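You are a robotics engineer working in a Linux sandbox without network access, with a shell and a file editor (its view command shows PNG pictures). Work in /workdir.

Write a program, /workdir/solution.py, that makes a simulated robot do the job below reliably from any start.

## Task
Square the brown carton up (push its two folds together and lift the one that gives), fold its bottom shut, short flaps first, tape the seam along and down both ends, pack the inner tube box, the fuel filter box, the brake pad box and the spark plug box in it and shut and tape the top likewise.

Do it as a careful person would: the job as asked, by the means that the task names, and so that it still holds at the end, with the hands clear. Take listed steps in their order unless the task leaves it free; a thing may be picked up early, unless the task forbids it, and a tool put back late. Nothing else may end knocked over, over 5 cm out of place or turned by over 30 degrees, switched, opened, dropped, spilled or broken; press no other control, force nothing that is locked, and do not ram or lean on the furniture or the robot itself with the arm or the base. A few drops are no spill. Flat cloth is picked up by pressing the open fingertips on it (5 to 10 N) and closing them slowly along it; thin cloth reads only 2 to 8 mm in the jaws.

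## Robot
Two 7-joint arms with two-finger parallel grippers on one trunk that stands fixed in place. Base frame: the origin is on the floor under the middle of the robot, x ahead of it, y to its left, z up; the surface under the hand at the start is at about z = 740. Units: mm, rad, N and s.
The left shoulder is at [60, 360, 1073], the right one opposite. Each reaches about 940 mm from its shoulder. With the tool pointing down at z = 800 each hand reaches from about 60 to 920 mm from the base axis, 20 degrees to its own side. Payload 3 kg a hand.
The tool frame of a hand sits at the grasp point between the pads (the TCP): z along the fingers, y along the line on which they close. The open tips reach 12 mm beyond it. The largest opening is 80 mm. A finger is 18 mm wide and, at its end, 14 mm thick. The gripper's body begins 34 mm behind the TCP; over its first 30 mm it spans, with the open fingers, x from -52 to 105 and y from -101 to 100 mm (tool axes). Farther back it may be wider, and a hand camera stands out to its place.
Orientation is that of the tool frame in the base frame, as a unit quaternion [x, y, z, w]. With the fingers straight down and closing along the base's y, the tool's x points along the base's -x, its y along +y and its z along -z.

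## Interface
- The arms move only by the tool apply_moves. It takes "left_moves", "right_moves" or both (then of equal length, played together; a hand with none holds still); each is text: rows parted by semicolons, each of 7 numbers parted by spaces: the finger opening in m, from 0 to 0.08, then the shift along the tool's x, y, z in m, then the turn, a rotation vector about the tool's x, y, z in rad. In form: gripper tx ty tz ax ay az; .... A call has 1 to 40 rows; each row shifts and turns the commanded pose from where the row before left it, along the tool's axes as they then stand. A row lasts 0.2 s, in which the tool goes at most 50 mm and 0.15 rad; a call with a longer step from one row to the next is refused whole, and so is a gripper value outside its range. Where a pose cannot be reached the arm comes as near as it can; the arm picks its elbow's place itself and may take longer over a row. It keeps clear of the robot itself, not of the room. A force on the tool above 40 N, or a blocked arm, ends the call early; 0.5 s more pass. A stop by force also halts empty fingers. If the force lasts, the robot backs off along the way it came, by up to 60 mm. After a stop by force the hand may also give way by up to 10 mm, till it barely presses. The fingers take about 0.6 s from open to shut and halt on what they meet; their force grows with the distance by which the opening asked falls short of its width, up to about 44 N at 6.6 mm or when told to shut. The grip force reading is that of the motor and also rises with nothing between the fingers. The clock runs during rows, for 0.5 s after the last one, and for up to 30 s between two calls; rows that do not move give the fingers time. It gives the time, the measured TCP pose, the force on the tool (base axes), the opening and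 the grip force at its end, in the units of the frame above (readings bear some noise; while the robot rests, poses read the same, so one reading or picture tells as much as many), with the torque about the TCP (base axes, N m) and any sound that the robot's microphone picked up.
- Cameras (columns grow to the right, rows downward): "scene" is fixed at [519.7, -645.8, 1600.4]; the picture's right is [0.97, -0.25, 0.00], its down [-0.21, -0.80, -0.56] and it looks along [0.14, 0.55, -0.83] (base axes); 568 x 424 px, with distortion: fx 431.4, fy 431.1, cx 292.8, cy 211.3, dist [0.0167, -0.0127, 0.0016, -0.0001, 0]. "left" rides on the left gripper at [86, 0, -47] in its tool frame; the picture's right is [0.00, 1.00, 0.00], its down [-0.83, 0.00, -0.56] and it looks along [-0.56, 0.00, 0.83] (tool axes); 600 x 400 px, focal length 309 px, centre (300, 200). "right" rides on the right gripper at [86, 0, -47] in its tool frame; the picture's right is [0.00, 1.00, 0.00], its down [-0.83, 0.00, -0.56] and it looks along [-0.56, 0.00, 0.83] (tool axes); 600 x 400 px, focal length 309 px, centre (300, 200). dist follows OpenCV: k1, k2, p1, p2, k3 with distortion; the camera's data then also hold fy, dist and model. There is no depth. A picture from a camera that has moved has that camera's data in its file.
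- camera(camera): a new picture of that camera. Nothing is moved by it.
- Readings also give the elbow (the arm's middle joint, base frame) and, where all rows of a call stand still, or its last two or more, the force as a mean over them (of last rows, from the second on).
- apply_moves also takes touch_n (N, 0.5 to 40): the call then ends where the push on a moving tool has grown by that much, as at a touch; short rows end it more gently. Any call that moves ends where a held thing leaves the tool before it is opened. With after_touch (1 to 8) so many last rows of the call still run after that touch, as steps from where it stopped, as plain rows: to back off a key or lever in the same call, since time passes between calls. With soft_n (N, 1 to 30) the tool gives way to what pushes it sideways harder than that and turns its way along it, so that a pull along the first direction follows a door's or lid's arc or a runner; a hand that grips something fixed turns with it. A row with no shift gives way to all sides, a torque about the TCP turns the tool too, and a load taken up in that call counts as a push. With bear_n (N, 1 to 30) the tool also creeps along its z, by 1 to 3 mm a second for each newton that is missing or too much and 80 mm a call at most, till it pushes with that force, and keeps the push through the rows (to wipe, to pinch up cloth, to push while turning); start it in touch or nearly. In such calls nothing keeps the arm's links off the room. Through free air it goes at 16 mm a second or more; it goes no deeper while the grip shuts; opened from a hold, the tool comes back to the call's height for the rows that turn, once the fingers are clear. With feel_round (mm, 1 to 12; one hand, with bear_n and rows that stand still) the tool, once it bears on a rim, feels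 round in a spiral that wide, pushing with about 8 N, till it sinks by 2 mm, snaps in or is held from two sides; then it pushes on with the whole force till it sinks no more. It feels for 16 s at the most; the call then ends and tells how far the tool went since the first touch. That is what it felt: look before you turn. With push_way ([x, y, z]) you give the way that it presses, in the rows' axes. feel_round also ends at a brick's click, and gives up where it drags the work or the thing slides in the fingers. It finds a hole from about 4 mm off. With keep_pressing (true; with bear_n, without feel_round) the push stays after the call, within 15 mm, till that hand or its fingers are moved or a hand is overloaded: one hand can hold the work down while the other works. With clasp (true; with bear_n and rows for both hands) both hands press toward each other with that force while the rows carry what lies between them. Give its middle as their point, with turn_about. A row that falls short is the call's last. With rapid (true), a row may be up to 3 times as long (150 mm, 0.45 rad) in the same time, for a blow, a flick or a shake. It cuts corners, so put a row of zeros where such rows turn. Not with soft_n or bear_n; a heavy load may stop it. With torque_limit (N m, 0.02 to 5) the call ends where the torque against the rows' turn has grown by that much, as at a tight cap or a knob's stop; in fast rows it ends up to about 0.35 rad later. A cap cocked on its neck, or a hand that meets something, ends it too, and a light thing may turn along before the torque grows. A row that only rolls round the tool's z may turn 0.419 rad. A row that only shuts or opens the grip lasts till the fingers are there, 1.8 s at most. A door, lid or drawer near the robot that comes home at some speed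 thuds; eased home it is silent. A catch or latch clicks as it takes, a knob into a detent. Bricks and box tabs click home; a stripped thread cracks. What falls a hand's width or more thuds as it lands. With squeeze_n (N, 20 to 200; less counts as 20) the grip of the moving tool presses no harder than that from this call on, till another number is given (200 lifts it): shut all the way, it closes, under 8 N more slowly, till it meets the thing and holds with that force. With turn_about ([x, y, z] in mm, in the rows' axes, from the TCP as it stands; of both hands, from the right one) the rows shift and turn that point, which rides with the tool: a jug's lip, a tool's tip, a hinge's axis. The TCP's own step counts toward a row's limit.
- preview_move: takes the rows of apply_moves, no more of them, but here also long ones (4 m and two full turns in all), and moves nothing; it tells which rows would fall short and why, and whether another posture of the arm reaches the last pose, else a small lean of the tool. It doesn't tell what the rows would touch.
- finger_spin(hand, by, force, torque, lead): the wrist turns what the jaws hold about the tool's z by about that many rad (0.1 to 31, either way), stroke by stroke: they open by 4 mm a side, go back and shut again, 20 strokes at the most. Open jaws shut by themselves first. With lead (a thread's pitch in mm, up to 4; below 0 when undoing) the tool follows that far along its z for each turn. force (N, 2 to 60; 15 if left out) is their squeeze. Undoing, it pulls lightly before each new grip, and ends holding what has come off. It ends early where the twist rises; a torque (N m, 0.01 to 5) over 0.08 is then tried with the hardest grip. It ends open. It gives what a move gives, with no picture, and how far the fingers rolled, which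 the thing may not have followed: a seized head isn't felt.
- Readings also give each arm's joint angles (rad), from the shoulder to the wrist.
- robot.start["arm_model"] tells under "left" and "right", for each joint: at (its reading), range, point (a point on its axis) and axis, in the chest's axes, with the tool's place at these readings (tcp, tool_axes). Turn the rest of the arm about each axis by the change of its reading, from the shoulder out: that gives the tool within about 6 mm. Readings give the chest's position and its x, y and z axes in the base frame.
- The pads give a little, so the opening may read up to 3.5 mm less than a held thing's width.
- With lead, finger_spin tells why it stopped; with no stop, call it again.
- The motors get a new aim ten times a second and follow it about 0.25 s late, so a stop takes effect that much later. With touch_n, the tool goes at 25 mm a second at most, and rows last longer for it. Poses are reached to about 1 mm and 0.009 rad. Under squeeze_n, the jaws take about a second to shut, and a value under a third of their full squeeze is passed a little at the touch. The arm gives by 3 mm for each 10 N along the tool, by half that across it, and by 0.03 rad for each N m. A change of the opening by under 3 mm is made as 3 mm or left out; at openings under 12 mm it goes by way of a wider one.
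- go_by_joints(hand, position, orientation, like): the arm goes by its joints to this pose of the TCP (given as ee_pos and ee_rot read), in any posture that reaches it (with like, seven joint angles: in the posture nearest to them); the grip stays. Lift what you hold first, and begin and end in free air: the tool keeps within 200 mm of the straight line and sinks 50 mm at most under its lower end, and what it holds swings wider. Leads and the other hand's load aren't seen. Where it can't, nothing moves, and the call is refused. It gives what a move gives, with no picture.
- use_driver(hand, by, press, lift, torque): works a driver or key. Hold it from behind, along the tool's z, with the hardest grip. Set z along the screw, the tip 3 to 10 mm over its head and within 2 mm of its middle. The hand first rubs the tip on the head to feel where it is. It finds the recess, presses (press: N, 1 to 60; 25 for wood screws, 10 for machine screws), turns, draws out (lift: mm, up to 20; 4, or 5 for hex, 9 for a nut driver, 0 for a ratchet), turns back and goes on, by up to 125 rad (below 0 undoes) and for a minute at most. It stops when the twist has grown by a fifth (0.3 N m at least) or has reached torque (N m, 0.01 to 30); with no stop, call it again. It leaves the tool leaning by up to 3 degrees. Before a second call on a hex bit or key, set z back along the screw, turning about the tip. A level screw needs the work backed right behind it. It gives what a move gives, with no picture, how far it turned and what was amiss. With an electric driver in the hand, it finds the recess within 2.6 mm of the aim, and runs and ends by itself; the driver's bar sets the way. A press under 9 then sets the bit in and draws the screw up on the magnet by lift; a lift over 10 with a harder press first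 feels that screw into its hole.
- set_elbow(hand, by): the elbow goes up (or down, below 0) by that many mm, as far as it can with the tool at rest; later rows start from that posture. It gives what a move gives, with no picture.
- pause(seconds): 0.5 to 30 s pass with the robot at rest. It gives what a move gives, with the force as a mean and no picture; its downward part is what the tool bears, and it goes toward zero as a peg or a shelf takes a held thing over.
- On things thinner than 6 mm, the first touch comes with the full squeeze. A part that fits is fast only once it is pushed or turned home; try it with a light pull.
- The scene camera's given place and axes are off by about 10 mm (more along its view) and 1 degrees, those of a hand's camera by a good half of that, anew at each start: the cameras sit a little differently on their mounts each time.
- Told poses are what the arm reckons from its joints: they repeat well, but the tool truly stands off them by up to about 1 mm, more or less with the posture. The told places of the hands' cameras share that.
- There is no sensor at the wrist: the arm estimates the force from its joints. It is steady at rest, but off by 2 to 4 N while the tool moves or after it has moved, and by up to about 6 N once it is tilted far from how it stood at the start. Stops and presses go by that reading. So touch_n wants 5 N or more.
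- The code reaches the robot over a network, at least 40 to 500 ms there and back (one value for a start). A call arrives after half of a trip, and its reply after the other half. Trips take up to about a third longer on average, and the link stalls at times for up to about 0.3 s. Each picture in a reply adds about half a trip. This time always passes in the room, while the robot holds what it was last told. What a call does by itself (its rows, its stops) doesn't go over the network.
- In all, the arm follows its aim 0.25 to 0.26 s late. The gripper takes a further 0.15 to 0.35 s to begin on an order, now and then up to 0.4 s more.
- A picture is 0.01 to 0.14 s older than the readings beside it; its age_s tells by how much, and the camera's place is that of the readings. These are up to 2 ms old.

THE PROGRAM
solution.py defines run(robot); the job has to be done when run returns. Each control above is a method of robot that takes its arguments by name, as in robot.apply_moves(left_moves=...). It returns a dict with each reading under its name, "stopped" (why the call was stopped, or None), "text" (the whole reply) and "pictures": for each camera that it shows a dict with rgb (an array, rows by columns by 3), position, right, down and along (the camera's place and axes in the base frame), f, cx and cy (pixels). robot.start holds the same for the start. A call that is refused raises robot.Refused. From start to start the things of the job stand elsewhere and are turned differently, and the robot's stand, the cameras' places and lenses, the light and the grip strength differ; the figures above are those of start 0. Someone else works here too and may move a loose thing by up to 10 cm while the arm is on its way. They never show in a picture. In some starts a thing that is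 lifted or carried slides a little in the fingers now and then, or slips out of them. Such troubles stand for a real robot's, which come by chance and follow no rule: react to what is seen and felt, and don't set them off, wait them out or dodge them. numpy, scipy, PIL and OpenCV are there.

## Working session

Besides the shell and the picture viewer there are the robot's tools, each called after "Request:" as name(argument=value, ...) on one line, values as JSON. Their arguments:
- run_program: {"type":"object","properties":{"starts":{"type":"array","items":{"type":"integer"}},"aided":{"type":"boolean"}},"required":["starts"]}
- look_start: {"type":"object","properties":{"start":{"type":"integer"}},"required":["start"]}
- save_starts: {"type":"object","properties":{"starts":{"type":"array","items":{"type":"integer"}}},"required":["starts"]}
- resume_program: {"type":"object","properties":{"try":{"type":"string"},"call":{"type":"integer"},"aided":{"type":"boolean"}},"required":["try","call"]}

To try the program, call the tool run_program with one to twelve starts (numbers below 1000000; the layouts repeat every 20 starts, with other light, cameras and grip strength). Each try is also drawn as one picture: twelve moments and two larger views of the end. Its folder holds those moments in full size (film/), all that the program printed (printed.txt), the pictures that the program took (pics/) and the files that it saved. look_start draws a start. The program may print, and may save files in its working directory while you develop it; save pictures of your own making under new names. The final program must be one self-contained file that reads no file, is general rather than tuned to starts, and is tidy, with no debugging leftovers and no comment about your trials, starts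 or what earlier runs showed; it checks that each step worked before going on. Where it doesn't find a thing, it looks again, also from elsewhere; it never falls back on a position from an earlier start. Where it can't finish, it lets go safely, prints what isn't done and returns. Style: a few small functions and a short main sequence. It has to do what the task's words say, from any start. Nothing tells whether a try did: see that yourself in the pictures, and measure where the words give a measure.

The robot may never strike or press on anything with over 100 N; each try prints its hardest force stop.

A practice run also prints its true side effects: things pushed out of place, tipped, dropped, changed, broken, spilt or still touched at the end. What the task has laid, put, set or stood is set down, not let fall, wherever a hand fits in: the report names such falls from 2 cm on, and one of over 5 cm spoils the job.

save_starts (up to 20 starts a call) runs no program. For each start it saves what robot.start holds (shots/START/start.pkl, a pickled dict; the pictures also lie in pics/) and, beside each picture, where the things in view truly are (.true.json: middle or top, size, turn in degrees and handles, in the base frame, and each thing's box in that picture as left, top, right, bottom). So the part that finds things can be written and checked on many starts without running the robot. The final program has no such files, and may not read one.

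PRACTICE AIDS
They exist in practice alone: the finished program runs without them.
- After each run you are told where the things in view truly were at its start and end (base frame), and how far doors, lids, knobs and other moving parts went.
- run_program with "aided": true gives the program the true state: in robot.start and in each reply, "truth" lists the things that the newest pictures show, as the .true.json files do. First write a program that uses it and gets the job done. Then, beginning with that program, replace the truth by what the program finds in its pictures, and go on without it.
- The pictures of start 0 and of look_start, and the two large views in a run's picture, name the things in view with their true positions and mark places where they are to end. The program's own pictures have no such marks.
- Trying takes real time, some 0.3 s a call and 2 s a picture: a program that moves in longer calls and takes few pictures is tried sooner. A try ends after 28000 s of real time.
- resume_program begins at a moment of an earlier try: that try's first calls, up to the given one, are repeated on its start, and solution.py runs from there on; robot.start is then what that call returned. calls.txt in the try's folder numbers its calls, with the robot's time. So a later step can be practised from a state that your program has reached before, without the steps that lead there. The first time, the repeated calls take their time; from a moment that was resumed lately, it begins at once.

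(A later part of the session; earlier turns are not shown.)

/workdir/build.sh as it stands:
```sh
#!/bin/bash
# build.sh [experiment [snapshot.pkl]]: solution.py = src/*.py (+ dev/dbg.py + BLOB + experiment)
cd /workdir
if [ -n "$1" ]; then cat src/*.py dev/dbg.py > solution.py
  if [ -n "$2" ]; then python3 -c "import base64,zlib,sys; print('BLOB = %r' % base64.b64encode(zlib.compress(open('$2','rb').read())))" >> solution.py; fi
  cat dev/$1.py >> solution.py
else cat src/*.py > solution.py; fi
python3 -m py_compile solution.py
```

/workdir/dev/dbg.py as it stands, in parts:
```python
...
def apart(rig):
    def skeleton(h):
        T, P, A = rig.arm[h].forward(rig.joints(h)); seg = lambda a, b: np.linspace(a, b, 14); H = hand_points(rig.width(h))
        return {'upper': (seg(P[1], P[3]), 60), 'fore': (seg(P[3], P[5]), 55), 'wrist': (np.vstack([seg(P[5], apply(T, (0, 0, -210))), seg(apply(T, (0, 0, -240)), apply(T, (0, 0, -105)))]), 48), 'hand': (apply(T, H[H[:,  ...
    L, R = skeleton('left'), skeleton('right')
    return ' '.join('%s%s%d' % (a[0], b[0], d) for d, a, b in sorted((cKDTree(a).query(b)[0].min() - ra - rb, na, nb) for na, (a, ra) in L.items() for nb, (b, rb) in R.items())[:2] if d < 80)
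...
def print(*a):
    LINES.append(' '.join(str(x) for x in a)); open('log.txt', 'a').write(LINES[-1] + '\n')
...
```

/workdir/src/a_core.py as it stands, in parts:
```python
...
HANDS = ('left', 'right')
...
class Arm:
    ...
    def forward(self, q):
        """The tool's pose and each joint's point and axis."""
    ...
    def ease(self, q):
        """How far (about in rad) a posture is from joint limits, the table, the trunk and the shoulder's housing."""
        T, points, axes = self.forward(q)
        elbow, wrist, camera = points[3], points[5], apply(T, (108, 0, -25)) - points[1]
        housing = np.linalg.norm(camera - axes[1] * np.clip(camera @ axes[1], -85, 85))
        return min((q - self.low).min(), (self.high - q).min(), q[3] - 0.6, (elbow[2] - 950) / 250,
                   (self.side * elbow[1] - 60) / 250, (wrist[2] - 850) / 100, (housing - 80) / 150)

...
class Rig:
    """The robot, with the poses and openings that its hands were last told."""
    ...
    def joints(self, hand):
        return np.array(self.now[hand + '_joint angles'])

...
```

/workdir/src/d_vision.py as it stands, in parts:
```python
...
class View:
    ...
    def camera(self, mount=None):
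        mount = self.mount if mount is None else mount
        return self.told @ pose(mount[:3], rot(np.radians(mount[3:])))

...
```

Request:
run_program(starts=[4,100,102,115,111,114], aided=true)

```text
start 4: the program ran to its end; ended at 634 s after 324 calls; force stops 0; side effects: fuel filter box was let fall 3 cm into its place; picture: runs/085_start4/film.png
truly, at the start (base frame, mm): brown carton middle [601.0, -184.0, 742.0], turned -85.0 degrees; inner tube box middle [624.0, 131.0, 762.0], turned -30.0 degrees; brown carton inside top [552.0, -189.0, 818.0], turned -85.0 degrees; fuel filter box middle [740.0, 121.0, 760.0], turned -82.0 degrees; brake pad box middle [500.0, 89.0, 751.0], turned 144.0 degrees; spark plug box middle [480.0, -20.0, 753.0], turned 87.0 degrees; brown carton back bottom flap middle [522.0, -342.0, 751.0], turned to 0.0 degrees (shut 90.0, open 0.0); brown carton back wall middle [615.0, -334.0, 751.0], turned to 178.0 degrees (shut 90.0, open 0.0); brown carton right bottom flap middle [529.0, -372.0, 744.0], turned to -0.0 degrees (shut 90.0, open 0.0); brown carton right wall middle [618.0, -364.0, 744.0], turned to 2.0 degrees (shut 90.0, open 0.0); brown carton back top flap middle [709.0, -325.0, 751.0], turned to 0.0 degrees (shut 90.0, open 0.0); brown carton front bottom flap middle [508.0, -193.0, 742.0], turned to 0.0 degrees (shut 90.0, open 0.0); brown carton right top flap middle [708.0, -355.0, 744.0], turned to -0.0 degrees (shut 90.0, open 0.0); brown carton left bottom flap middle [509.0, -163.0, 748.0], turned to 0.0 degrees (shut 90.0, open 0.0); brown carton left wall middle [598.0, -154.0, 748.0], turned to 2.0 degrees (shut 90.0, open 0.0); brown carton front top flap middle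 [694.0, -175.0, 742.0], turned to 0.0 degrees (shut 90.0, open 0.0)
truly, at the end (base frame, mm): brown carton middle [521.0, -131.0, 797.0], turned 20.0 degrees; brown carton back top flap middle [567.0, -237.0, 853.0], turned to 90.3 degrees (shut 90.0, open 0.0); brown carton front top flap middle [534.0, -167.0, 853.0], turned to 90.3 degrees (shut 90.0, open 0.0); brown carton back wall middle [579.0, -273.0, 797.0], turned to 92.5 degrees (shut 90.0, open 0.0); brown carton right top flap middle [616.0, -180.0, 849.0], turned to 90.0 degrees (shut 90.0, open 0.0); brown carton left top flap middle [485.0, -224.0, 849.0], turned to 90.0 degrees (shut 90.0, open 0.0); blue tape gun middle [763.0, -565.0, 769.0], turned -6.0 degrees; brown carton right wall middle [651.0, -166.0, 797.0], turned to 87.5 degrees (shut 90.0, open 0.0); brown carton left wall middle [450.0, -239.0, 797.0], turned to 87.5 degrees (shut 90.0, open 0.0); brown carton front bottom flap middle [534.0, -167.0, 742.0], turned to 90.0 degrees (shut 90.0, open 0.0)
truly, parts that move: brown carton back bottom flap turns from 90 (shut) to 0 (open) degrees: 0 at the start, -54.7 to 90.3 on the way, 90 at the end; brown carton back wall turns from 90 (shut) to 0 (open) degrees: 178 at the start, 58.1 to 178 on the way, 92.5 at the end; brown carton right bottom flap turns from 90 (shut) to 0 (open) degrees: -0 at the start, -0 to 90 on the way, 89.7 at the end; brown carton right wall turns from 90 (shut) to 0 (open) degrees: 2 at the start, 2 to 121.9 on the way, 87.5 at the end; brown carton back top flap turns from 90 (shut) to 0 (open) degrees: 0 at the start, -88.5 to 90.3 on the way, 90.3 at the end; brown carton front bottom flap turns from 90 (shut) to 0 (open) degrees: 0 at the start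, -55.7 to 90.3 on the way, 90 at the end; brown carton right top flap turns from 90 (shut) to 0 (open) degrees: -0 at the start, -0 to 90.2 on the way, 90 at the end; brown carton left bottom flap turns from 90 (shut) to 0 (open) degrees: 0 at the start, 0 to 90 on the way, 89.7 at the end
   #217 t=432 stopped in row 8 (left hand): the force on the tool changed by as much as was asked; the commanded pose now lies on the row's line, as far along as the tool
end t=634 btf=90 fbf=90 ftf=90 ltf=90 lw=88 rtf=90

start 100: the program ran to its end; ended at 536 s after 251 calls; force stops 0; side effects: none; picture: runs/085_start100/film.png
truly, at the start (base frame, mm): brown carton middle [620.0, -205.0, 742.0], turned -90.0 degrees; inner tube box middle [756.0, -29.0, 762.0], turned 101.0 degrees; brown carton inside top [570.0, -205.0, 818.0], turned -90.0 degrees; fuel filter box middle [791.0, 84.0, 760.0], turned -21.0 degrees; brake pad box middle [574.0, 94.0, 751.0], turned 46.0 degrees; spark plug box middle [586.0, -43.0, 753.0], turned 57.0 degrees; brown carton back bottom flap middle [526.0, -355.0, 751.0], turned to 0.0 degrees (shut 90.0, open 0.0); brown carton right bottom flap middle [530.0, -385.0, 744.0], turned to -0.0 degrees (shut 90.0, open 0.0); brown carton front bottom flap middle [526.0, -205.0, 742.0], turned to 0.0 degrees (shut 90.0, open 0.0); brown carton back wall middle [620.0, -355.0, 751.0], turned to 178.0 degrees (shut 90.0, open 0.0); brown carton left bottom flap middle [530.0, -175.0, 748.0], turned to 0.0 degrees (shut 90.0, open 0.0); brown carton right wall middle [620.0, -385.0, 744.0], turned to 2.0 degrees (shut 90.0, open 0.0); brown carton left wall middle [620.0, -175.0, 748.0], turned to 2.0 degrees (shut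 90.0, open 0.0); brown carton back top flap middle [714.0, -355.0, 751.0], turned to 0.0 degrees (shut 90.0, open 0.0); brown carton right top flap middle [710.0, -385.0, 744.0], turned to -0.0 degrees (shut 90.0, open 0.0); brown carton front top flap middle [714.0, -205.0, 742.0], turned to 0.0 degrees (shut 90.0, open 0.0)
truly, at the end (base frame, mm): brown carton middle [528.0, -152.0, 797.0], turned 11.0 degrees; inner tube box middle [544.0, -253.0, 769.0], turned -173.0 degrees; fuel filter box middle [519.0, -197.0, 766.0], turned 7.0 degrees; brake pad box middle [571.0, -242.0, 802.0], turned -168.0 degrees; spark plug box middle [574.0, -199.0, 788.0], turned 7.0 degrees; brown carton back top flap middle [571.0, -331.0, 875.0], turned to -54.1 degrees (shut 90.0, open 0.0); brown carton front top flap middle [520.0, -116.0, 865.0], turned to -72.2 degrees (shut 90.0, open 0.0); brown carton right top flap middle [650.0, -205.0, 887.0], turned to 1.4 degrees (shut 90.0, open 0.0); brown carton left top flap middle [441.0, -248.0, 887.0], turned to 0.0 degrees (shut 90.0, open 0.0); brown carton back wall middle [564.0, -301.0, 797.0], turned to 92.5 degrees (shut 90.0, open 0.0); blue tape gun middle [640.0, -590.0, 769.0], turned 10.0 degrees; brown carton right wall middle [651.0, -205.0, 797.0], turned to 87.5 degrees (shut 90.0, open 0.0); brown carton left wall middle [441.0, -248.0, 797.0], turned to 87.5 degrees (shut 90.0, open 0.0); brown carton right bottom flap middle [614.0, -214.0, 745.0], turned to 89.7 degrees (shut 90.0, open 0.0)
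truly, parts that move: brown carton back bottom flap turns from 90 (shut) to 0 (open) degrees: 0 at the start, -54.6 to 90.2 on the way, 90 at the end; brown carton right bottom flap turns from 90 (shut) to 0 (open) degrees: -0 at the start, -0 to 89.9 on the way, 89.7 at the end; brown carton front bottom flap turns from 90 (shut) to 0 (open) degrees: 0 at the start, -55 to 90.3 on the way, 90 at the end; brown carton back wall turns from 90 (shut) to 0 (open) degrees: 178 at the start, 61.3 to 178 on the way, 92.5 at the end; brown carton left bottom flap turns from 90 (shut) to 0 (open) degrees: 0 at the start, 0 to 89.9 on the way, 89.7 at the end; brown carton right wall turns from 90 (shut) to 0 (open) degrees: 2 at the start, 2 to 118.7 on the way, 87.5 at the end; brown carton left wall turns from 90 (shut) to 0 (open) degrees: 2 at the start, 2 to 118.7 on the way, 87.5 at the end; brown carton back top flap turns from 90 (shut) to 0 (open) degrees: 0 at the start, -84.7 to 2.1 on the way, -54.1 at the end
  #210 t=453 see fuel False 0.43 was [ 518.8 -182.4   17.1] is [ 518.8 -182.4   17.1] true [ 515. -175.   13.   26.    4.] 
Not done: the left arm does not reach.
end t=536 btf=-54 ftf=-72 lw=88 rbf=90

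start 102: the program ran to its end; ended at 505 s after 246 calls; force stops 0; side effects: inner tube box was let fall 3 cm into its place; picture: runs/085_start102/film.png
truly, at the start (base frame, mm): brown carton middle [527.0, -66.0, 742.0], turned -93.0 degrees; inner tube box middle [639.0, 152.0, 762.0], turned 21.0 degrees; brown carton inside top [478.0, -63.0, 818.0], turned -93.0 degrees; fuel filter box middle [365.0, 144.0, 760.0], turned 107.0 degrees; brake pad box middle [503.0, 235.0, 751.0], turned 24.0 degrees; spark plug box middle [467.0, 138.0, 753.0], turned -35.0 degrees; brown carton back wall middle [518.0, -216.0, 751.0], turned to 178.0 degrees (shut 90.0, open 0.0); brown carton back top flap middle [612.0, -221.0, 751.0], turned to 0.0 degrees (shut 90.0, open 0.0); brown carton back bottom flap middle [424.0, -210.0, 751.0], turned to 0.0 degrees (shut 90.0, open 0.0); brown carton front top flap middle [621.0, -72.0, 742.0], turned to 0.0 degrees (shut 90.0, open 0.0); brown carton left wall middle [529.0, -36.0, 748.0], turned to 2.0 degrees (shut 90.0, open 0.0); brown carton left top flap middle [619.0, -41.0, 748.0], turned to 0.0 degrees (shut 90.0, open 0.0); brown carton front bottom flap middle [433.0, -60.0, 742.0], turned to 0.0 degrees (shut 90.0, open 0.0); brown carton left bottom flap middle [439.0, -30.0, 748.0], turned to 0.0 degrees (shut 90.0, open 0.0); blue tape gun middle [554.0, -452.0, 769.0], turned 0.0 degrees; leaflet middle [869.0, -82.0, 873.0], turned -101.0 degrees
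truly, at the end (base frame, mm): brown carton middle [482.0, -151.0, 797.0], turned 20.0 degrees; inner tube box middle [514.0, -250.0, 769.0], turned 17.0 degrees; brown carton inside top [508.0, -224.0, 748.0], turned 20.0 degrees; fuel filter box middle [365.0, 144.0, 760.0], turned 107.0 degrees; brake pad box middle [503.0, 235.0, 751.0], turned 24.0 degrees; spark plug box middle [467.0, 138.0, 753.0], turned -35.0 degrees; brown carton back top flap middle [551.0, -323.0, 874.0], turned to -56.0 degrees (shut 90.0, open 0.0); blue tape gun middle [552.0, -455.0, 769.0], turned 0.0 degrees; brown carton left top flap middle [411.0, -259.0, 887.0], turned to 0.0 degrees (shut 90.0, open 0.0); brown carton right top flap middle [611.0, -186.0, 887.0], turned to 0.0 degrees (shut 90.0, open 0.0); brown carton front top flap middle [471.0, -122.0, 874.0], turned to -55.9 degrees (shut 90.0, open 0.0); brown carton back wall middle [540.0, -293.0, 797.0], turned to 92.5 degrees (shut 90.0, open 0.0); brown carton left wall middle [411.0, -259.0, 797.0], turned to 87.5 degrees (shut 90.0, open 0.0); brown carton right wall middle [611.0, -186.0, 797.0], turned to 87.5 degrees (shut 90.0, open 0.0); brown carton back bottom flap middle [527.0, -258.0, 742.0], turned to 90.1 degrees (shut 90.0, open 0.0)
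truly, parts that move: brown carton back wall turns from 90 (shut) to 0 (open) degrees: 178 at the start, 76.8 to 178 on the way, 92.5 at the end; brown carton back top flap turns from 90 (shut) to 0 (open) degrees: 0 at the start, -85.1 to 2.1 on the way, -56 at the end; brown carton back bottom flap turns from 90 (shut) to 0 (open) degrees: 0 at the start, -54.4 to 90.3 on the way, 90.1 at the end; brown carton front top flap turns from 90 (shut) to 0 (open) degrees: 0 at the start, -56.3 to 3.3 on the way, -55.9 at the end; brown carton left wall turns from 90 (shut) to 0 (open) degrees: 2 at the start, 2 to 103.2 on the way, 87.5 at the end; brown carton left top flap turns from 90 (shut) to 0 (open) degrees: 0 at the start, 0 to 0 on the way, 0 at the end; brown carton front bottom flap turns from 90 (shut) to 0 (open) degrees: 0 at the start, -55.7 to 90.3 on the way, 90.1 at the end; brown carton left bottom flap turns from 90 (shut) to 0 (open) degrees: 0 at the start, 0 to 90 on the way, 89.8 at the end
   #79 t=176 the right forearm leant on something, up to 24 N / stops so far: 1 / stopped in row 20 (right hand): the arm was blocked; the commanded pose is now the measu
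Taping the bottom: stopped in row 20 (right hand): the arm was blocked; the commanded pose is now the measured one.
   #80 t=178 the right forearm leant on something, up to 7 N / stops so far: 1
  #98 t=210 see carton False 0.36 was [ 523.9 -209.2   29.1] is [ 523.9 -209.2   29.1] true [ 515.5 -201.5 -159. ] bbf=44 fbf=43 ftf=2 lbf=88 lw=88 rbf=88
   #240 t=498 left hand out of reach, approached as far as the arm can: row 16 (row 16: the arm would meet the robot's body; short by 34.0 mm and 0.0 rad) / stops so far:
Not done: a pose is out of reach.
end t=505 bbf=90 btf=-56 ftf=-56 lw=88

start 115: the program ran to its end; ended at 28 s after 21 calls; force stops 1, the hardest at 40 N; side effects: none; picture: runs/085_start115/film.png
truly, at the start (base frame, mm): brown carton middle [489.0, -167.0, 742.0], turned -92.0 degrees; inner tube box middle [646.0, 38.0, 762.0], turned -24.0 degrees; brown carton inside top [439.0, -165.0, 818.0], turned -92.0 degrees; fuel filter box middle [334.0, -54.0, 760.0], turned -93.0 degrees; brake pad box middle [456.0, 28.0, 751.0], turned 3.0 degrees; spark plug box middle [322.0, 76.0, 753.0], turned -84.0 degrees; brown carton back wall middle [483.0, -317.0, 751.0], turned to 178.0 degrees (shut 90.0, open 0.0); brown carton back bottom flap middle [389.0, -313.0, 751.0], turned to 0.0 degrees (shut 90.0, open 0.0); brown carton back top flap middle [576.0, -320.0, 751.0], turned to 0.0 degrees (shut 90.0, open 0.0); blue tape gun middle [490.0, -554.0, 769.0], turned 24.0 degrees; brown carton front bottom flap middle [395.0, -163.0, 742.0], turned to 0.0 degrees (shut 90.0, open 0.0); brown carton left wall middle [490.0, -137.0, 748.0], turned to 2.0 degrees (shut 90.0, open 0.0); brown carton left bottom flap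 middle [400.0, -133.0, 748.0], turned to 0.0 degrees (shut 90.0, open 0.0); brown carton front top flap middle [583.0, -171.0, 742.0], turned to 0.0 degrees (shut 90.0, open 0.0); brown carton left top flap middle [580.0, -140.0, 748.0], turned to 0.0 degrees (shut 90.0, open 0.0); leaflet middle [841.0, -294.0, 873.0], turned -94.0 degrees
truly, at the end (base frame, mm): brown carton middle [489.0, -167.0, 742.0], turned -92.0 degrees; inner tube box middle [646.0, 38.0, 762.0], turned -24.0 degrees; fuel filter box middle [334.0, -54.0, 760.0], turned -93.0 degrees; brake pad box middle [456.0, 28.0, 751.0], turned 3.0 degrees; spark plug box middle [322.0, 76.0, 753.0], turned -84.0 degrees; brown carton back wall middle [483.0, -317.0, 751.0], turned to 178.0 degrees (shut 90.0, open 0.0); brown carton right wall middle [482.0, -347.0, 744.0], turned to 2.0 degrees (shut 90.0, open 0.0); brown carton left wall middle [490.0, -137.0, 748.0], turned to 2.0 degrees (shut 90.0, open 0.0); brown carton right bottom flap middle [392.0, -343.0, 744.0], turned to -0.0 degrees (shut 90.0, open 0.0); brown carton right top flap middle [571.0, -350.0, 744.0], turned to -0.0 degrees (shut 90.0, open 0.0); brown carton left bottom flap middle [400.0, -133.0, 748.0], turned to 0.0 degrees (shut 90.0, open 0.0); brown carton left top flap middle [580.0, -140.0, 748.0], turned to 0.0 degrees (shut 90.0, open 0.0); brown carton back bottom flap middle [389.0, -313.0, 751.0], turned to 0.0 degrees (shut 90.0, open 0.0); brown carton back top flap middle [576.0, -320.0, 751.0], turned to 0.0 degrees (shut 90.0, open 0.0); brown carton front bottom flap middle [395.0, -163.0, 742.0], turned to 0.0 degrees (shut 90.0, open 0.0); brown carton front top flap middle [582.0, -171.0, 742.0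], turned to 0.0 degrees (shut 90.0, open 0.0)
truly, parts that move: brown carton back wall turns from 90 (shut) to 0 (open) degrees: 178 at the start, 178 to 178 on the way, 178 at the end; brown carton back bottom flap turns from 90 (shut) to 0 (open) degrees: 0 at the start, 0 to 0 on the way, 0 at the end; brown carton back top flap turns from 90 (shut) to 0 (open) degrees: 0 at the start, 0 to 0 on the way, 0 at the end; brown carton front bottom flap turns from 90 (shut) to 0 (open) degrees: 0 at the start, 0 to 0 on the way, 0 at the end; brown carton left wall turns from 90 (shut) to 0 (open) degrees: 2 at the start, 2 to 2 on the way, 2 at the end; brown carton left bottom flap turns from 90 (shut) to 0 (open) degrees: 0 at the start, 0 to 0 on the way, 0 at the end; brown carton front top flap turns from 90 (shut) to 0 (open) degrees: 0 at the start, 0 to 0 on the way, 0 at the end; brown carton left top flap turns from 90 (shut) to 0 (open) degrees: 0 at the start, 0 to 0 on the way, 0 at the end
   #15 t=22 stops so far: 1, the hardest at 40 N / stopped in row 4 (right hand): the force on the tool passed its limit at 40 N (the readings are from after the stop); t
Not done: stopped in row 4 (right hand): the force on the tool passed its limit at 40 N (the readings are from after the stop); the commanded pose is now the measured one
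end t=28 lw=2

start 111: the program ran to its end; ended at 572 s after 309 calls; force stops 0; side effects: pc carton left top is still touched; pc carton right top is still touched; inner tube box was let fall 3 cm into its place; fuel filter box was let fall 2 cm into its place; picture: runs/085_start111/film.png
truly, at the start (base frame, mm): brown carton middle [638.0, -264.0, 742.0], turned -91.0 degrees; inner tube box middle [611.0, -56.0, 762.0], turned -63.0 degrees; brown carton inside top [588.0, -263.0, 818.0], turned -91.0 degrees; fuel filter box middle [752.0, -12.0, 760.0], turned -83.0 degrees; brake pad box middle [481.0, 16.0, 751.0], turned 33.0 degrees; spark plug box middle [504.0, -85.0, 753.0], turned -136.0 degrees; brown carton back bottom flap middle [542.0, -413.0, 751.0], turned to 0.0 degrees (shut 90.0, open 0.0); brown carton right bottom flap middle [546.0, -443.0, 744.0], turned to -0.0 degrees (shut 90.0, open 0.0); brown carton back wall middle [636.0, -414.0, 751.0], turned to 178.0 degrees (shut 90.0, open 0.0); brown carton front bottom flap middle [544.0, -263.0, 742.0], turned to 0.0 degrees (shut 90.0, open 0.0); brown carton right wall middle [636.0, -444.0, 744.0], turned to 2.0 degrees (shut 90.0, open 0.0); brown carton left bottom flap middle [548.0, -233.0, 748.0], turned to 0.0 degrees (shut 90.0, open 0.0); brown carton left wall middle [638.0, -234.0, 748.0], turned to 2.0 degrees (shut 90.0, open 0.0); brown carton back top flap middle [730.0, -415.0, 751.0], turned to 0.0 degrees (shut 90.0, open 0.0); blue tape gun middle [658.0, -611.0, 769.0], turned 22.0 degrees; brown carton front top flap middle [731.0, -265.0, 742.0], turned to 0.0 degrees (shut 90.0, open 0.0)
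truly, at the end (base frame, mm): brown carton middle [447.0, -183.0, 797.0], turned 18.0 degrees; inner tube box middle [478.0, -282.0, 769.0], turned 13.0 degrees; brake pad box middle [474.0, -285.0, 802.0], turned -162.0 degrees; spark plug box middle [476.0, -221.0, 797.0], turned 21.0 degrees; brown carton front top flap middle [436.0, -149.0, 867.0], turned to -69.1 degrees (shut 90.0, open 0.0); brown carton right top flap middle [539.0, -236.0, 850.0], turned to 88.5 degrees (shut 90.0, open 0.0); brown carton left top flap middle [408.0, -275.0, 850.0], turned to 88.8 degrees (shut 90.0, open 0.0); brown carton back top flap middle [494.0, -308.0, 885.0], turned to 32.9 degrees (shut 90.0, open 0.0); brown carton right wall middle [575.0, -222.0, 797.0], turned to 87.4 degrees (shut 90.0, open 0.0); brown carton left wall middle [372.0, -288.0, 797.0], turned to 87.4 degrees (shut 90.0, open 0.0); brown carton back wall middle [500.0, -327.0, 797.0], turned to 92.6 degrees (shut 90.0, open 0.0); brown carton right bottom flap middle [539.0, -236.0, 745.0], turned to 89.7 degrees (shut 90.0, open 0.0); brown carton left bottom flap middle [408.0, -275.0, 745.0], turned to 89.7 degrees (shut 90.0, open 0.0); blue tape gun middle [659.0, -613.0, 769.0], turned 22.0 degrees
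truly, parts that move: brown carton back bottom flap turns from 90 (shut) to 0 (open) degrees: 0 at the start, -55.3 to 90.2 on the way, 90 at the end; brown carton right bottom flap turns from 90 (shut) to 0 (open) degrees: -0 at the start, -0 to 90 on the way, 89.7 at the end; brown carton back wall turns from 90 (shut) to 0 (open) degrees: 178 at the start, 57.5 to 178 on the way, 92.6 at the end; brown carton front bottom flap turns from 90 (shut) to 0 (open) degrees: 0 at the start, -55 to 90.3 on the way, 90 at the end; brown carton right wall turns from 90 (shut) to 0 (open) degrees: 2 at the start, 2 to 122.5 on the way, 87.4 at the end; brown carton left bottom flap turns from 90 (shut) to 0 (open) degrees: 0 at the start, 0 to 90 on the way, 89.7 at the end; brown carton left wall turns from 90 (shut) to 0 (open) degrees: 2 at the start, 2 to 122.5 on the way, 87.4 at the end; brown carton back top flap turns from 90 (shut) to 0 (open) degrees: 0 at the start, -84 to 83.2 on the way, 32.9 at the end
   #227 t=429 stopped in row 8 (left hand): the force on the tool changed by as much as was asked; the commanded pose now lies on the row's line, as far along as the tool
   #238 refused go_by_joints: it found no way there; nothing moved
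   #302 t=566 left hand out of reach, approached as far as the arm can: row 1 (row 1: the arm would meet the other arm; short by 16.0 mm and 0.0 rad)
Not done: a pose is out of reach.
   #304 t=568 left hand out of reach, approached as far as the arm can: row 1 (row 1: the arm would meet the other arm; short by 33.0 mm and 0.0 rad)
end t=572 btf=33 ftf=-69 lbf=90 ltf=89 lw=87 rbf=90 rtf=88

start 114: the program ran to its end; ended at 396 s after 198 calls; force stops 1, the hardest at 40 N; side effects: none; picture: runs/085_start114/film.png
truly, at the start (base frame, mm): brown carton middle [645.0, -213.0, 742.0], turned -78.0 degrees; inner tube box middle [742.0, -41.0, 762.0], turned -15.0 degrees; brown carton inside top [597.0, -223.0, 818.0], turned -78.0 degrees; fuel filter box middle [592.0, 31.0, 760.0], turned 165.0 degrees; brake pad box middle [691.0, 73.0, 751.0], turned -71.0 degrees; spark plug box middle [567.0, -56.0, 753.0], turned -166.0 degrees; brown carton back bottom flap middle [585.0, -379.0, 751.0], turned to 0.0 degrees (shut 90.0, open 0.0); brown carton front bottom flap middle [553.0, -232.0, 742.0], turned to 0.0 degrees (shut 90.0, open 0.0); brown carton left bottom flap middle [551.0, -202.0, 748.0], turned to 0.0 degrees (shut 90.0, open 0.0); brown carton right bottom flap middle [595.0, -408.0, 744.0], turned to -0.0 degrees (shut 90.0, open 0.0); brown carton back wall middle [676.0, -359.0, 751.0], turned to 178.0 degrees (shut 90.0, open 0.0); brown carton left wall middle [639.0, -183.0, 748.0], turned to 2.0 degrees (shut 90.0, open 0.0); brown carton right wall middle [683.0, -389.0, 744.0], turned to 2.0 degrees (shut 90.0, open 0.0); brown carton back top flap middle [768.0, -340.0, 751.0], turned to 0.0 degrees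 (shut 90.0, open 0.0); brown carton left top flap middle [727.0, -165.0, 748.0], turned to 0.0 degrees (shut 90.0, open 0.0); brown carton front top flap middle [737.0, -193.0, 742.0], turned to 0.0 degrees (shut 90.0, open 0.0)
truly, at the end (base frame, mm): brown carton middle [547.0, -116.0, 797.0], turned 20.0 degrees; inner tube box middle [742.0, -41.0, 762.0], turned -15.0 degrees; fuel filter box middle [592.0, 31.0, 760.0], turned 165.0 degrees; brake pad box middle [691.0, 73.0, 751.0], turned -71.0 degrees; brown carton right top flap middle [675.0, -152.0, 887.0], turned to 1.5 degrees (shut 90.0, open 0.0); brown carton right wall middle [676.0, -152.0, 797.0], turned to 87.7 degrees (shut 90.0, open 0.0); brown carton front top flap middle [536.0, -87.0, 874.0], turned to -55.9 degrees (shut 90.0, open 0.0); brown carton right bottom flap middle [641.0, -166.0, 746.0], turned to 89.9 degrees (shut 90.0, open 0.0); brown carton front bottom flap middle [560.0, -152.0, 742.0], turned to 90.2 degrees (shut 90.0, open 0.0); brown carton back wall middle [604.0, -259.0, 797.0], turned to 92.3 degrees (shut 90.0, open 0.0); brown carton back top flap middle [614.0, -289.0, 875.0], turned to -55.3 degrees (shut 90.0, open 0.0); leaflet middle [998.0, -197.0, 873.0], turned -88.0 degrees; brown carton left top flap middle [475.0, -224.0, 887.0], turned to 0.0 degrees (shut 90.0, open 0.0); brown carton left bottom flap middle [510.0, -209.0, 746.0], turned to 89.9 degrees (shut 90.0, open 0.0); brown carton left wall middle [475.0, -224.0, 797.0], turned to 87.7 degrees (shut 90.0, open 0.0); blue tape gun middle [762.0, -625.0, 769.0], turned 28.0 degrees
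truly, parts that move: brown carton back bottom flap turns from 90 (shut) to 0 (open) degrees: 0 at the start, -54.9 to 90.3 on the way, 90.2 at the end; brown carton front bottom flap turns from 90 (shut) to 0 (open) degrees: 0 at the start, -55.4 to 90.3 on the way, 90.2 at the end; brown carton left bottom flap turns from 90 (shut) to 0 (open) degrees: 0 at the start, 0 to 90 on the way, 89.9 at the end; brown carton right bottom flap turns from 90 (shut) to 0 (open) degrees: -0 at the start, -0 to 90 on the way, 89.9 at the end; brown carton back wall turns from 90 (shut) to 0 (open) degrees: 178 at the start, 65.5 to 178 on the way, 92.3 at the end; brown carton left wall turns from 90 (shut) to 0 (open) degrees: 2 at the start, 2 to 114.5 on the way, 87.7 at the end; brown carton right wall turns from 90 (shut) to 0 (open) degrees: 2 at the start, 2 to 114.5 on the way, 87.7 at the end; brown carton back top flap turns from 90 (shut) to 0 (open) degrees: 0 at the start, -55.3 to 3.1 on the way, -55.3 at the end
   #95 refused go_by_joints: it found no way there; nothing moved
   #191 t=389 stops so far: 1, the hardest at 40 N / stopped in row 4 (left hand): the force on the tool passed its limit at 40 N (the readings are from after the stop); 
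Not done: stopped in row 4 (left hand): the force on the tool passed its limit at 40 N (the readings are from after the stop); the commanded pose is now the measured one.
end t=396 btf=-55 fbf=90 ftf=-56 lbf=90 lw=88 rbf=90
```

```bash
cd /workdir; L() { sed -n "/$2/,\$p" runs/085_start$1/log.txt | grep -v 'heard: [rs]' | cut -c1-${3:-190}; }; echo 100; L 100 '== spread_flaps top'; echo 115; cat runs/085_start115/log.txt | cut -c1-200; echo 114; L 114 '== spread_flaps top'; echo 111; L 111 '== pack_box brake'
```

```text
100
== spread_flaps top done at call 186 t=402
  #190 t=410 see inner True 0.95 was [756.7 -29.5 -79.1] is [758.  -28.6 -79. ] true [756. -29. 101.  22.   0.] 
  #200 t=432 see inner True 0.92 was [ 548.4 -225.6   17.1] is [ 551.  -231.8   13.6] true [ 551. -232. -166.   29.    0.] 
== pack_box inner tube box done at call 200 t=432
  #202 t=436 see fuel True 0.93 was [790.9  83.8 -20.5] is [791.2  85.5 -20.3] true [791.  84. -21.  20.   0.] 
  #210 t=453 see fuel False 0.43 was [ 518.8 -182.4   17.1] is [ 518.8 -182.4   17.1] true [ 515. -175.   13.   26.    4.] 
== pack_box fuel filter box done at call 210 t=453
  #212 t=457 see brake True 0.94 was [573.8  94.1  45.7] is [572.3  94.4  45.7] true [574.  94.  46.  11.   0.] 
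  #220 t=477 see brake True 0.86 was [ 575.7 -216.1 -162.9] is [ 578.6 -222.2 -163.7] true [ 577. -221. -164.   62.    0.] 
== pack_box brake pad box done at call 220 t=477
  #224 t=486 see spark True 0.93 was [585.8 -44.2  57.1] is [584.8 -43.1  57.1] true [586. -43.  57.  13.   0.] 
  #229 t=495 see spark True 0.93 was [570.9  35.6  57.1] is [570.7  31.4  56.8] true [572.  31.  57.  13.   0.] 
== shove left done at call 229 t=495
  #231 t=503 see spark True 0.93 was [570.7  31.4  56.8] is [574.2  30.   56.8] true [572.  31.  57.  13.   0.] 
  #239 t=520 see spark True 0.84 was [ 561.1 -216.4 -162.9] is [ 540.4 -255.8 -171.5] true [ 574. -199.    7.   48.   90.] 
== pack_box spark plug box done at call 239 t=520
  #245 t=528 see carton True 0.98 was [ 548.2 -201.6   17.1] is [ 545.7 -226.7   10.9   -2.7    0.6  -69.   -53.8] true [ 546.  -226.5   11. ] bbf=90 btf=-54 fbf=90 ftf=-72 lw=88 rbf=90
Not done: the left arm does not reach.
end t=536 btf=-54 ftf=-72 lw=88 rbf=90
115
  #13 t=19 see carton True 0.81 was [ 484.4 -271.    -2. ] is [ 483.8 -271.1   -2.3] true [ 485.5 -242.   -92. ] lw=2
   #15 t=22 stops so far: 1, the hardest at 40 N / stopped in row 4 (right hand): the force on the tool passed its limit at 40 N (the readings are from after the stop); the commanded
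Not done: stopped in row 4 (right hand): the force on the tool passed its limit at 40 N (the readings are from after the stop); the commanded pose is now the measured one.
   #16 t=23 stops so far: 1, the hardest at 40 N
   #17 t=24 stops so far: 1, the hardest at 40 N
   #18 t=26 stops so far: 1, the hardest at 40 N
   #19 t=27 stops so far: 1, the hardest at 40 N
end t=28 lw=2
114
== spread_flaps top done at call 187 t=378
  #189 t=386 see inner True 0.93 was [740.4 -40.5 -14.7] is [740.8 -39.9 -14.8] true [742. -41. -15.  22.   0.] 
   #191 t=389 stops so far: 1, the hardest at 40 N / stopped in row 4 (left hand): the force on the tool passed its limit at 40 N (the readings are from after the stop); the commanded 
Not done: stopped in row 4 (left hand): the force on the tool passed its limit at 40 N (the readings are from after the stop); the commanded pose is now the measured one.
   #192 t=390 stops so far: 1, the hardest at 40 N
   #193 t=391 stops so far: 1, the hardest at 40 N
   #194 t=392 stops so far: 1, the hardest at 40 N
   #195 t=394 stops so far: 1, the hardest at 40 N
end t=396 btf=-55 fbf=90 ftf=-56 lbf=90 lw=88 rbf=90
111
== pack_box brake pad box done at call 259 t=488
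  #261 t=493 see spark True 0.93 was [503.4 -86.6  43.7] is [504.5 -86.   43.8] true [ 504.  -85. -136.   13.    0.] 
  #266 t=500 see spark True 0.93 was [510.6 -51.5  43.8] is [509.5 -55.2  43.8] true [ 509.  -54. -136.   13.    0.] 
== shove left done at call 266 t=500
  #268 t=506 see spark True 0.93 was [509.5 -55.2  43.8] is [510.7 -53.6  43.7] true [ 509.  -54. -136.   13.    0.] 
  #278 t=525 see spark True 0.78 was [ 472.9 -225.8   18.1] is [ 477.6 -224.2   22.8] true [ 477. -223.   19.   57.    4.] 
== pack_box spark plug box done at call 278 t=525
  #282 t=530 see carton True 0.98 was [ 479.7 -255.2   18.1] is [ 475.1 -257.7   15.7   -2.9    0.7  -66.5  -54.2] true [ 474.  -257.5   16. ] bbf=90 btf=-56 fbf=90 ftf=-69 lw=88 rbf=90
  #293 t=550 see carton True 0.96 was [ 475.1 -257.7   15.7] is [ 477.5 -258.4   17.7   -1.6   66.9  -67.1  -53.4] true [ 477.  -256.5   17. ] bbf=90 btf=-56 fbf=90 ftf=-69 ltf=58 lw=88 rbf=
== crease_short_flaps top done at call 293 t=550
   #302 t=566 left hand out of reach, approached as far as the arm can: row 1 (row 1: the arm would meet the other arm; short by 16.0 mm and 0.0 rad)
Not done: a pose is out of reach.
   #304 t=568 left hand out of reach, approached as far as the arm can: row 1 (row 1: the arm would meet the other arm; short by 33.0 mm and 0.0 rad)
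end t=572 btf=33 ftf=-69 lbf=90 ltf=89 lw=87 rbf=90 rtf=88
```

```bash
cd /workdir; grep -v 'heard: [rs]' runs/085_start102/log.txt | cut -c1-230 | sed -n '1,28p;/== spread_flaps top/,$p'
```

```text
  #13 t=22 see carton True 0.72 was [ 521.4 -170.4   -3.3] is [ 521.3 -168.9   -3.5] true [ 522.5 -141.   -93. ] lw=2
  #25 t=50 see carton True 0.83 was [ 510.  -221.1    0. ] is [ 510.1 -225.6    0.9   29.7] true None lw=61
== square_up  done at call 25 t=50
  #41 t=97 see carton True 0.86 was [ 510.  -221.1   20. ] is [ 511.8 -223.    23.     7.2    4.1   -2.2   -2.1] true [ 511.5 -223.  -157. ] lw=84
== flip stand done at call 41 t=97
  #50 t=113 see carton True 0.81 was [ 511.8 -223.    23. ] is [ 512.6 -222.    23.5    5.3    2.2  -53.6  -53.6] true [ 511.5 -223.  -157. ] bbf=-54 fbf=-56 lw=83
== spread_flaps bottom done at call 50 t=113
  #61 t=132 see carton True 0.89 was [ 512.6 -222.    23.5] is [ 515.9 -220.4   25.3    4.7   59.8  -53.7  -55. ] true [ 516.  -221.5 -155. ] bbf=-54 fbf=-56 lbf=60 lw=84 rbf=60
== crease_short_flaps bottom done at call 61 t=132
== fold_long_flaps bottom done at call 72 t=160
  #78 t=170 see carton True 0.92 was [ 515.9 -220.4   25.3] is [ 523.9 -209.2   29.1] true [ 523. -214. -153.] bbf=90 btf=2 fbf=90 lbf=90 lw=87 rbf=90
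== hold_shut bottom done at call 78 t=170
   #79 t=176 the right forearm leant on something, up to 24 N / stops so far: 1 / stopped in row 20 (right hand): the arm was blocked; the commanded pose is now the measured one
Taping the bottom: stopped in row 20 (right hand): the arm was blocked; the commanded pose is now the measured one.
   #80 t=178 the right forearm leant on something, up to 7 N / stops so far: 1
   #81 t=179 stops so far: 1
   #82 t=181 stops so far: 1
   #83 t=184 stops so far: 1
   #84 t=186 stops so far: 1
   #87 t=190 stops so far: 1
   #88 t=194 stops so far: 1
== bring_gun_home  done at call 90 t=194
   #91 t=200 stops so far: 1
   #93 t=205 stops so far: 1
   #95 t=208 stops so far: 1
   #96 t=210 stops so far: 1
  #98 t=210 see carton False 0.36 was [ 523.9 -209.2   29.1] is [ 523.9 -209.2   29.1] true [ 515.5 -201.5 -159. ] bbf=44 fbf=43 ftf=2 lbf=88 lw=88 rbf=88
   #99 t=212 stops so far: 1
== spread_flaps top done at call 227 t=468
   #228 t=474 stops so far: 1
  #229 t=474 see inner True 0.95 was [639.3 152.1  21.3] is [641.7 152.2  21.2] true [639. 152.  21.  22.   0.] 
   #230 t=475 stops so far: 1
   #231 t=477 stops so far: 1
   #232 t=479 stops so far: 1
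   #233 t=481 stops so far: 1
   #234 t=484 stops so far: 1
   #235 t=485 stops so far: 1
   #236 t=488 stops so far: 1
   #237 t=490 stops so far: 1
   #238 t=492 stops so far: 1
  #239 t=492 see inner True 0.91 was [ 512.2 -243.6   19.3] is [ 515.9 -248.9   17.1] true [ 514. -250.   17.   29.    0.] 
== pack_box inner tube box done at call 239 t=492
   #240 t=498 left hand out of reach, approached as far as the arm can: row 16 (row 16: the arm would meet the robot's body; short by 34.0 mm and 0.0 rad) / stops so far: 1
Not done: a pose is out of reach.
   #241 t=500 stops so far: 1
   #242 t=501 stops so far: 1
   #243 t=502 stops so far: 1
   #244 t=503 stops so far: 1
end t=505 bbf=90 btf=-56 ftf=-56 lw=88
```

```bash
cd /workdir; ls runs/085_start100/film runs/085_start114/film | head -40; python3 - <<'EOF'
import glob
print(sorted(glob.glob('/workdir/runs/085_start100/pics/*.png'))[-12:])
EOF
tail -5 runs/085_start115/calls.txt; ls runs/085_start115/pics runs/085_start114/pics | tail -12
```

```text
runs/085_start100/film:
00_0s.png
01_43s.png
02_68s.png
03_112s.png
04_144s.png
05_205s.png
06_227s.png
07_249s.png
08_302s.png
09_417s.png
10_488s.png
11_536s.png

runs/085_start114/film:
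00_0s.png
01_31s.png
02_60s.png
03_84s.png
04_113s.png
05_147s.png
06_203s.png
07_223s.png
08_232s.png
09_284s.png
10_353s.png
11_396s.png
['/workdir/runs/085_start100/pics/237_left.png', '/workdir/runs/085_start100/pics/239_left.png', '/workdir/runs/085_start100/pics/248_left.png', '/workdir/runs/085_start100/pics/250_left.png', '/workdir/runs/085_start100/pics/259_left.png', '/workdir/runs/085_start100/pics/263_left.png', '/workdir/runs/085_start100/pics/269_left.png', '/workdir/runs/085_start100/pics/271_left.png', '/workdir/runs/085_start100/pics/280_left.png', '/workdir/runs/085_start100/pics/285_left.png', '/workdir/runs/085_start100/pics/286_right.png', '/workdir/runs/085_start100/pics/291_scene.png']
17 24.5 s apply_moves
18 25.7 s apply_moves
19 26.9 s apply_moves
20 27.0 s camera
21 28.2 s pause
007_right.json
007_right.png
009_left.json
009_left.png
010_right.json
010_right.png
014_left.json
014_left.png
015_right.json
015_right.png
023_scene.json
023_scene.png
```

View /workdir/runs/085_start115/film.png

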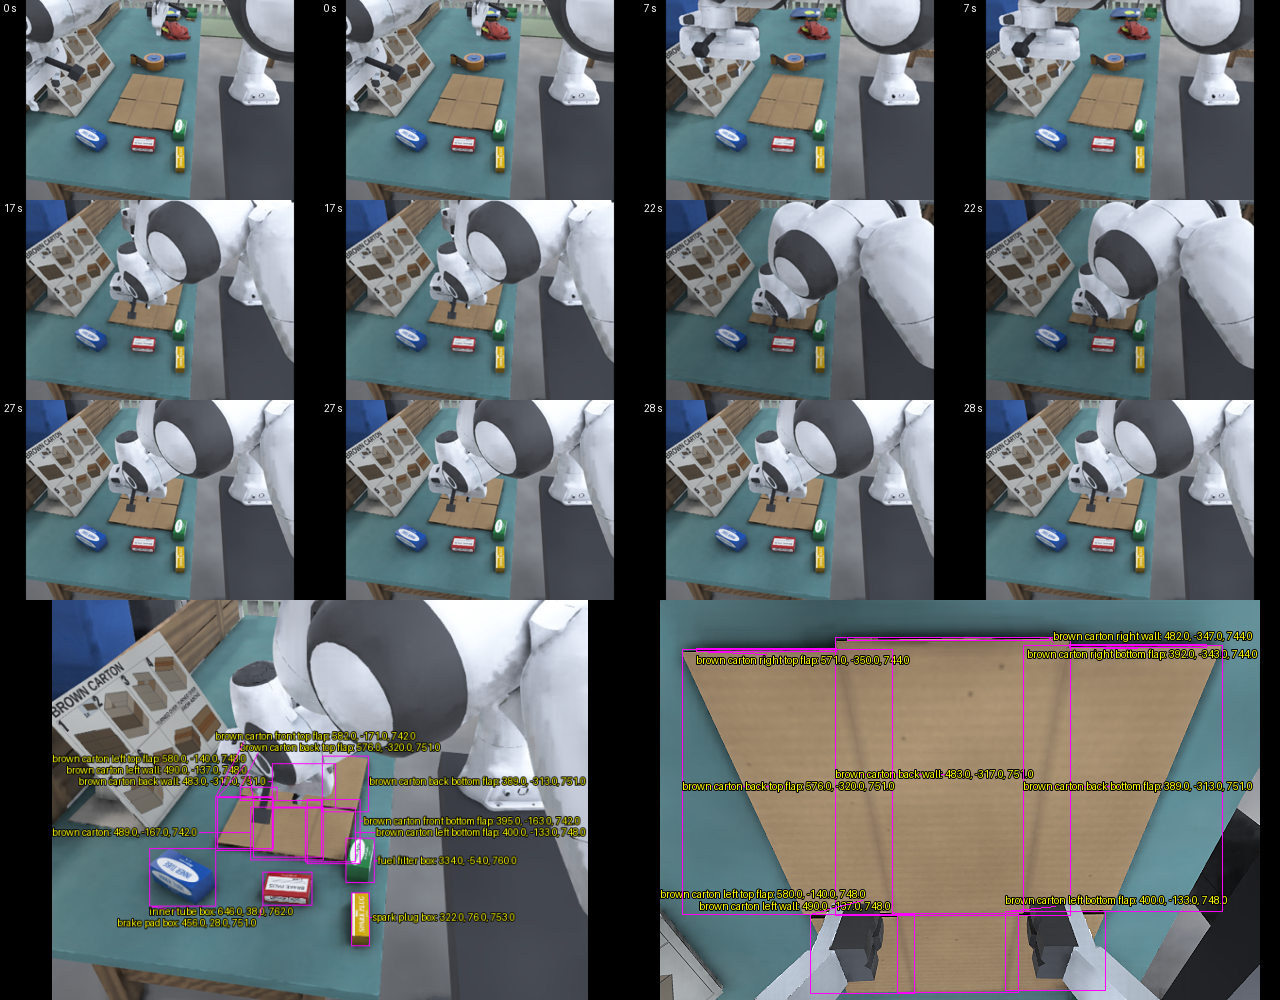

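```bash
cd /workdir; cat > dev/e22.py <<'EOF'
def run(robot):
    rig = Rig(robot)
    for h in HANDS:
        T, P, A = rig.arm[h].forward(rig.joints(h)); builtins.print(h, list(rig.joints(h)), 'tcp', T[:3, 3], 'z', np.round(T[:3, 2] * 10), 'x', np.round(T[:3, 0] * 10), 'elbow', P[3], 'wrist', P[5], 'ease %.2f' % rig.arm[h].ease(rig.joints(h)))
    builtins.print(apart(rig)); robot.camera(camera='scene')
EOF
./build.sh e22; grep -n ' 56[4-7]\.' runs/085_start111/calls.txt; grep -n ' 49[2-8]\.\| 17[4-7]\.' runs/085_start102/calls.txt
```

```text
300:300 564.0 s apply_moves
301:301 564.9 s apply_moves
302:302 565.7 s apply_moves
303:303 566.9 s apply_moves
304:304 567.6 s apply_moves
79:79 175.8 s apply_moves
80:80 177.9 s apply_moves
238:238 492.3 s apply_moves
239:239 492.5 s camera
240:240 498.4 s apply_moves
```

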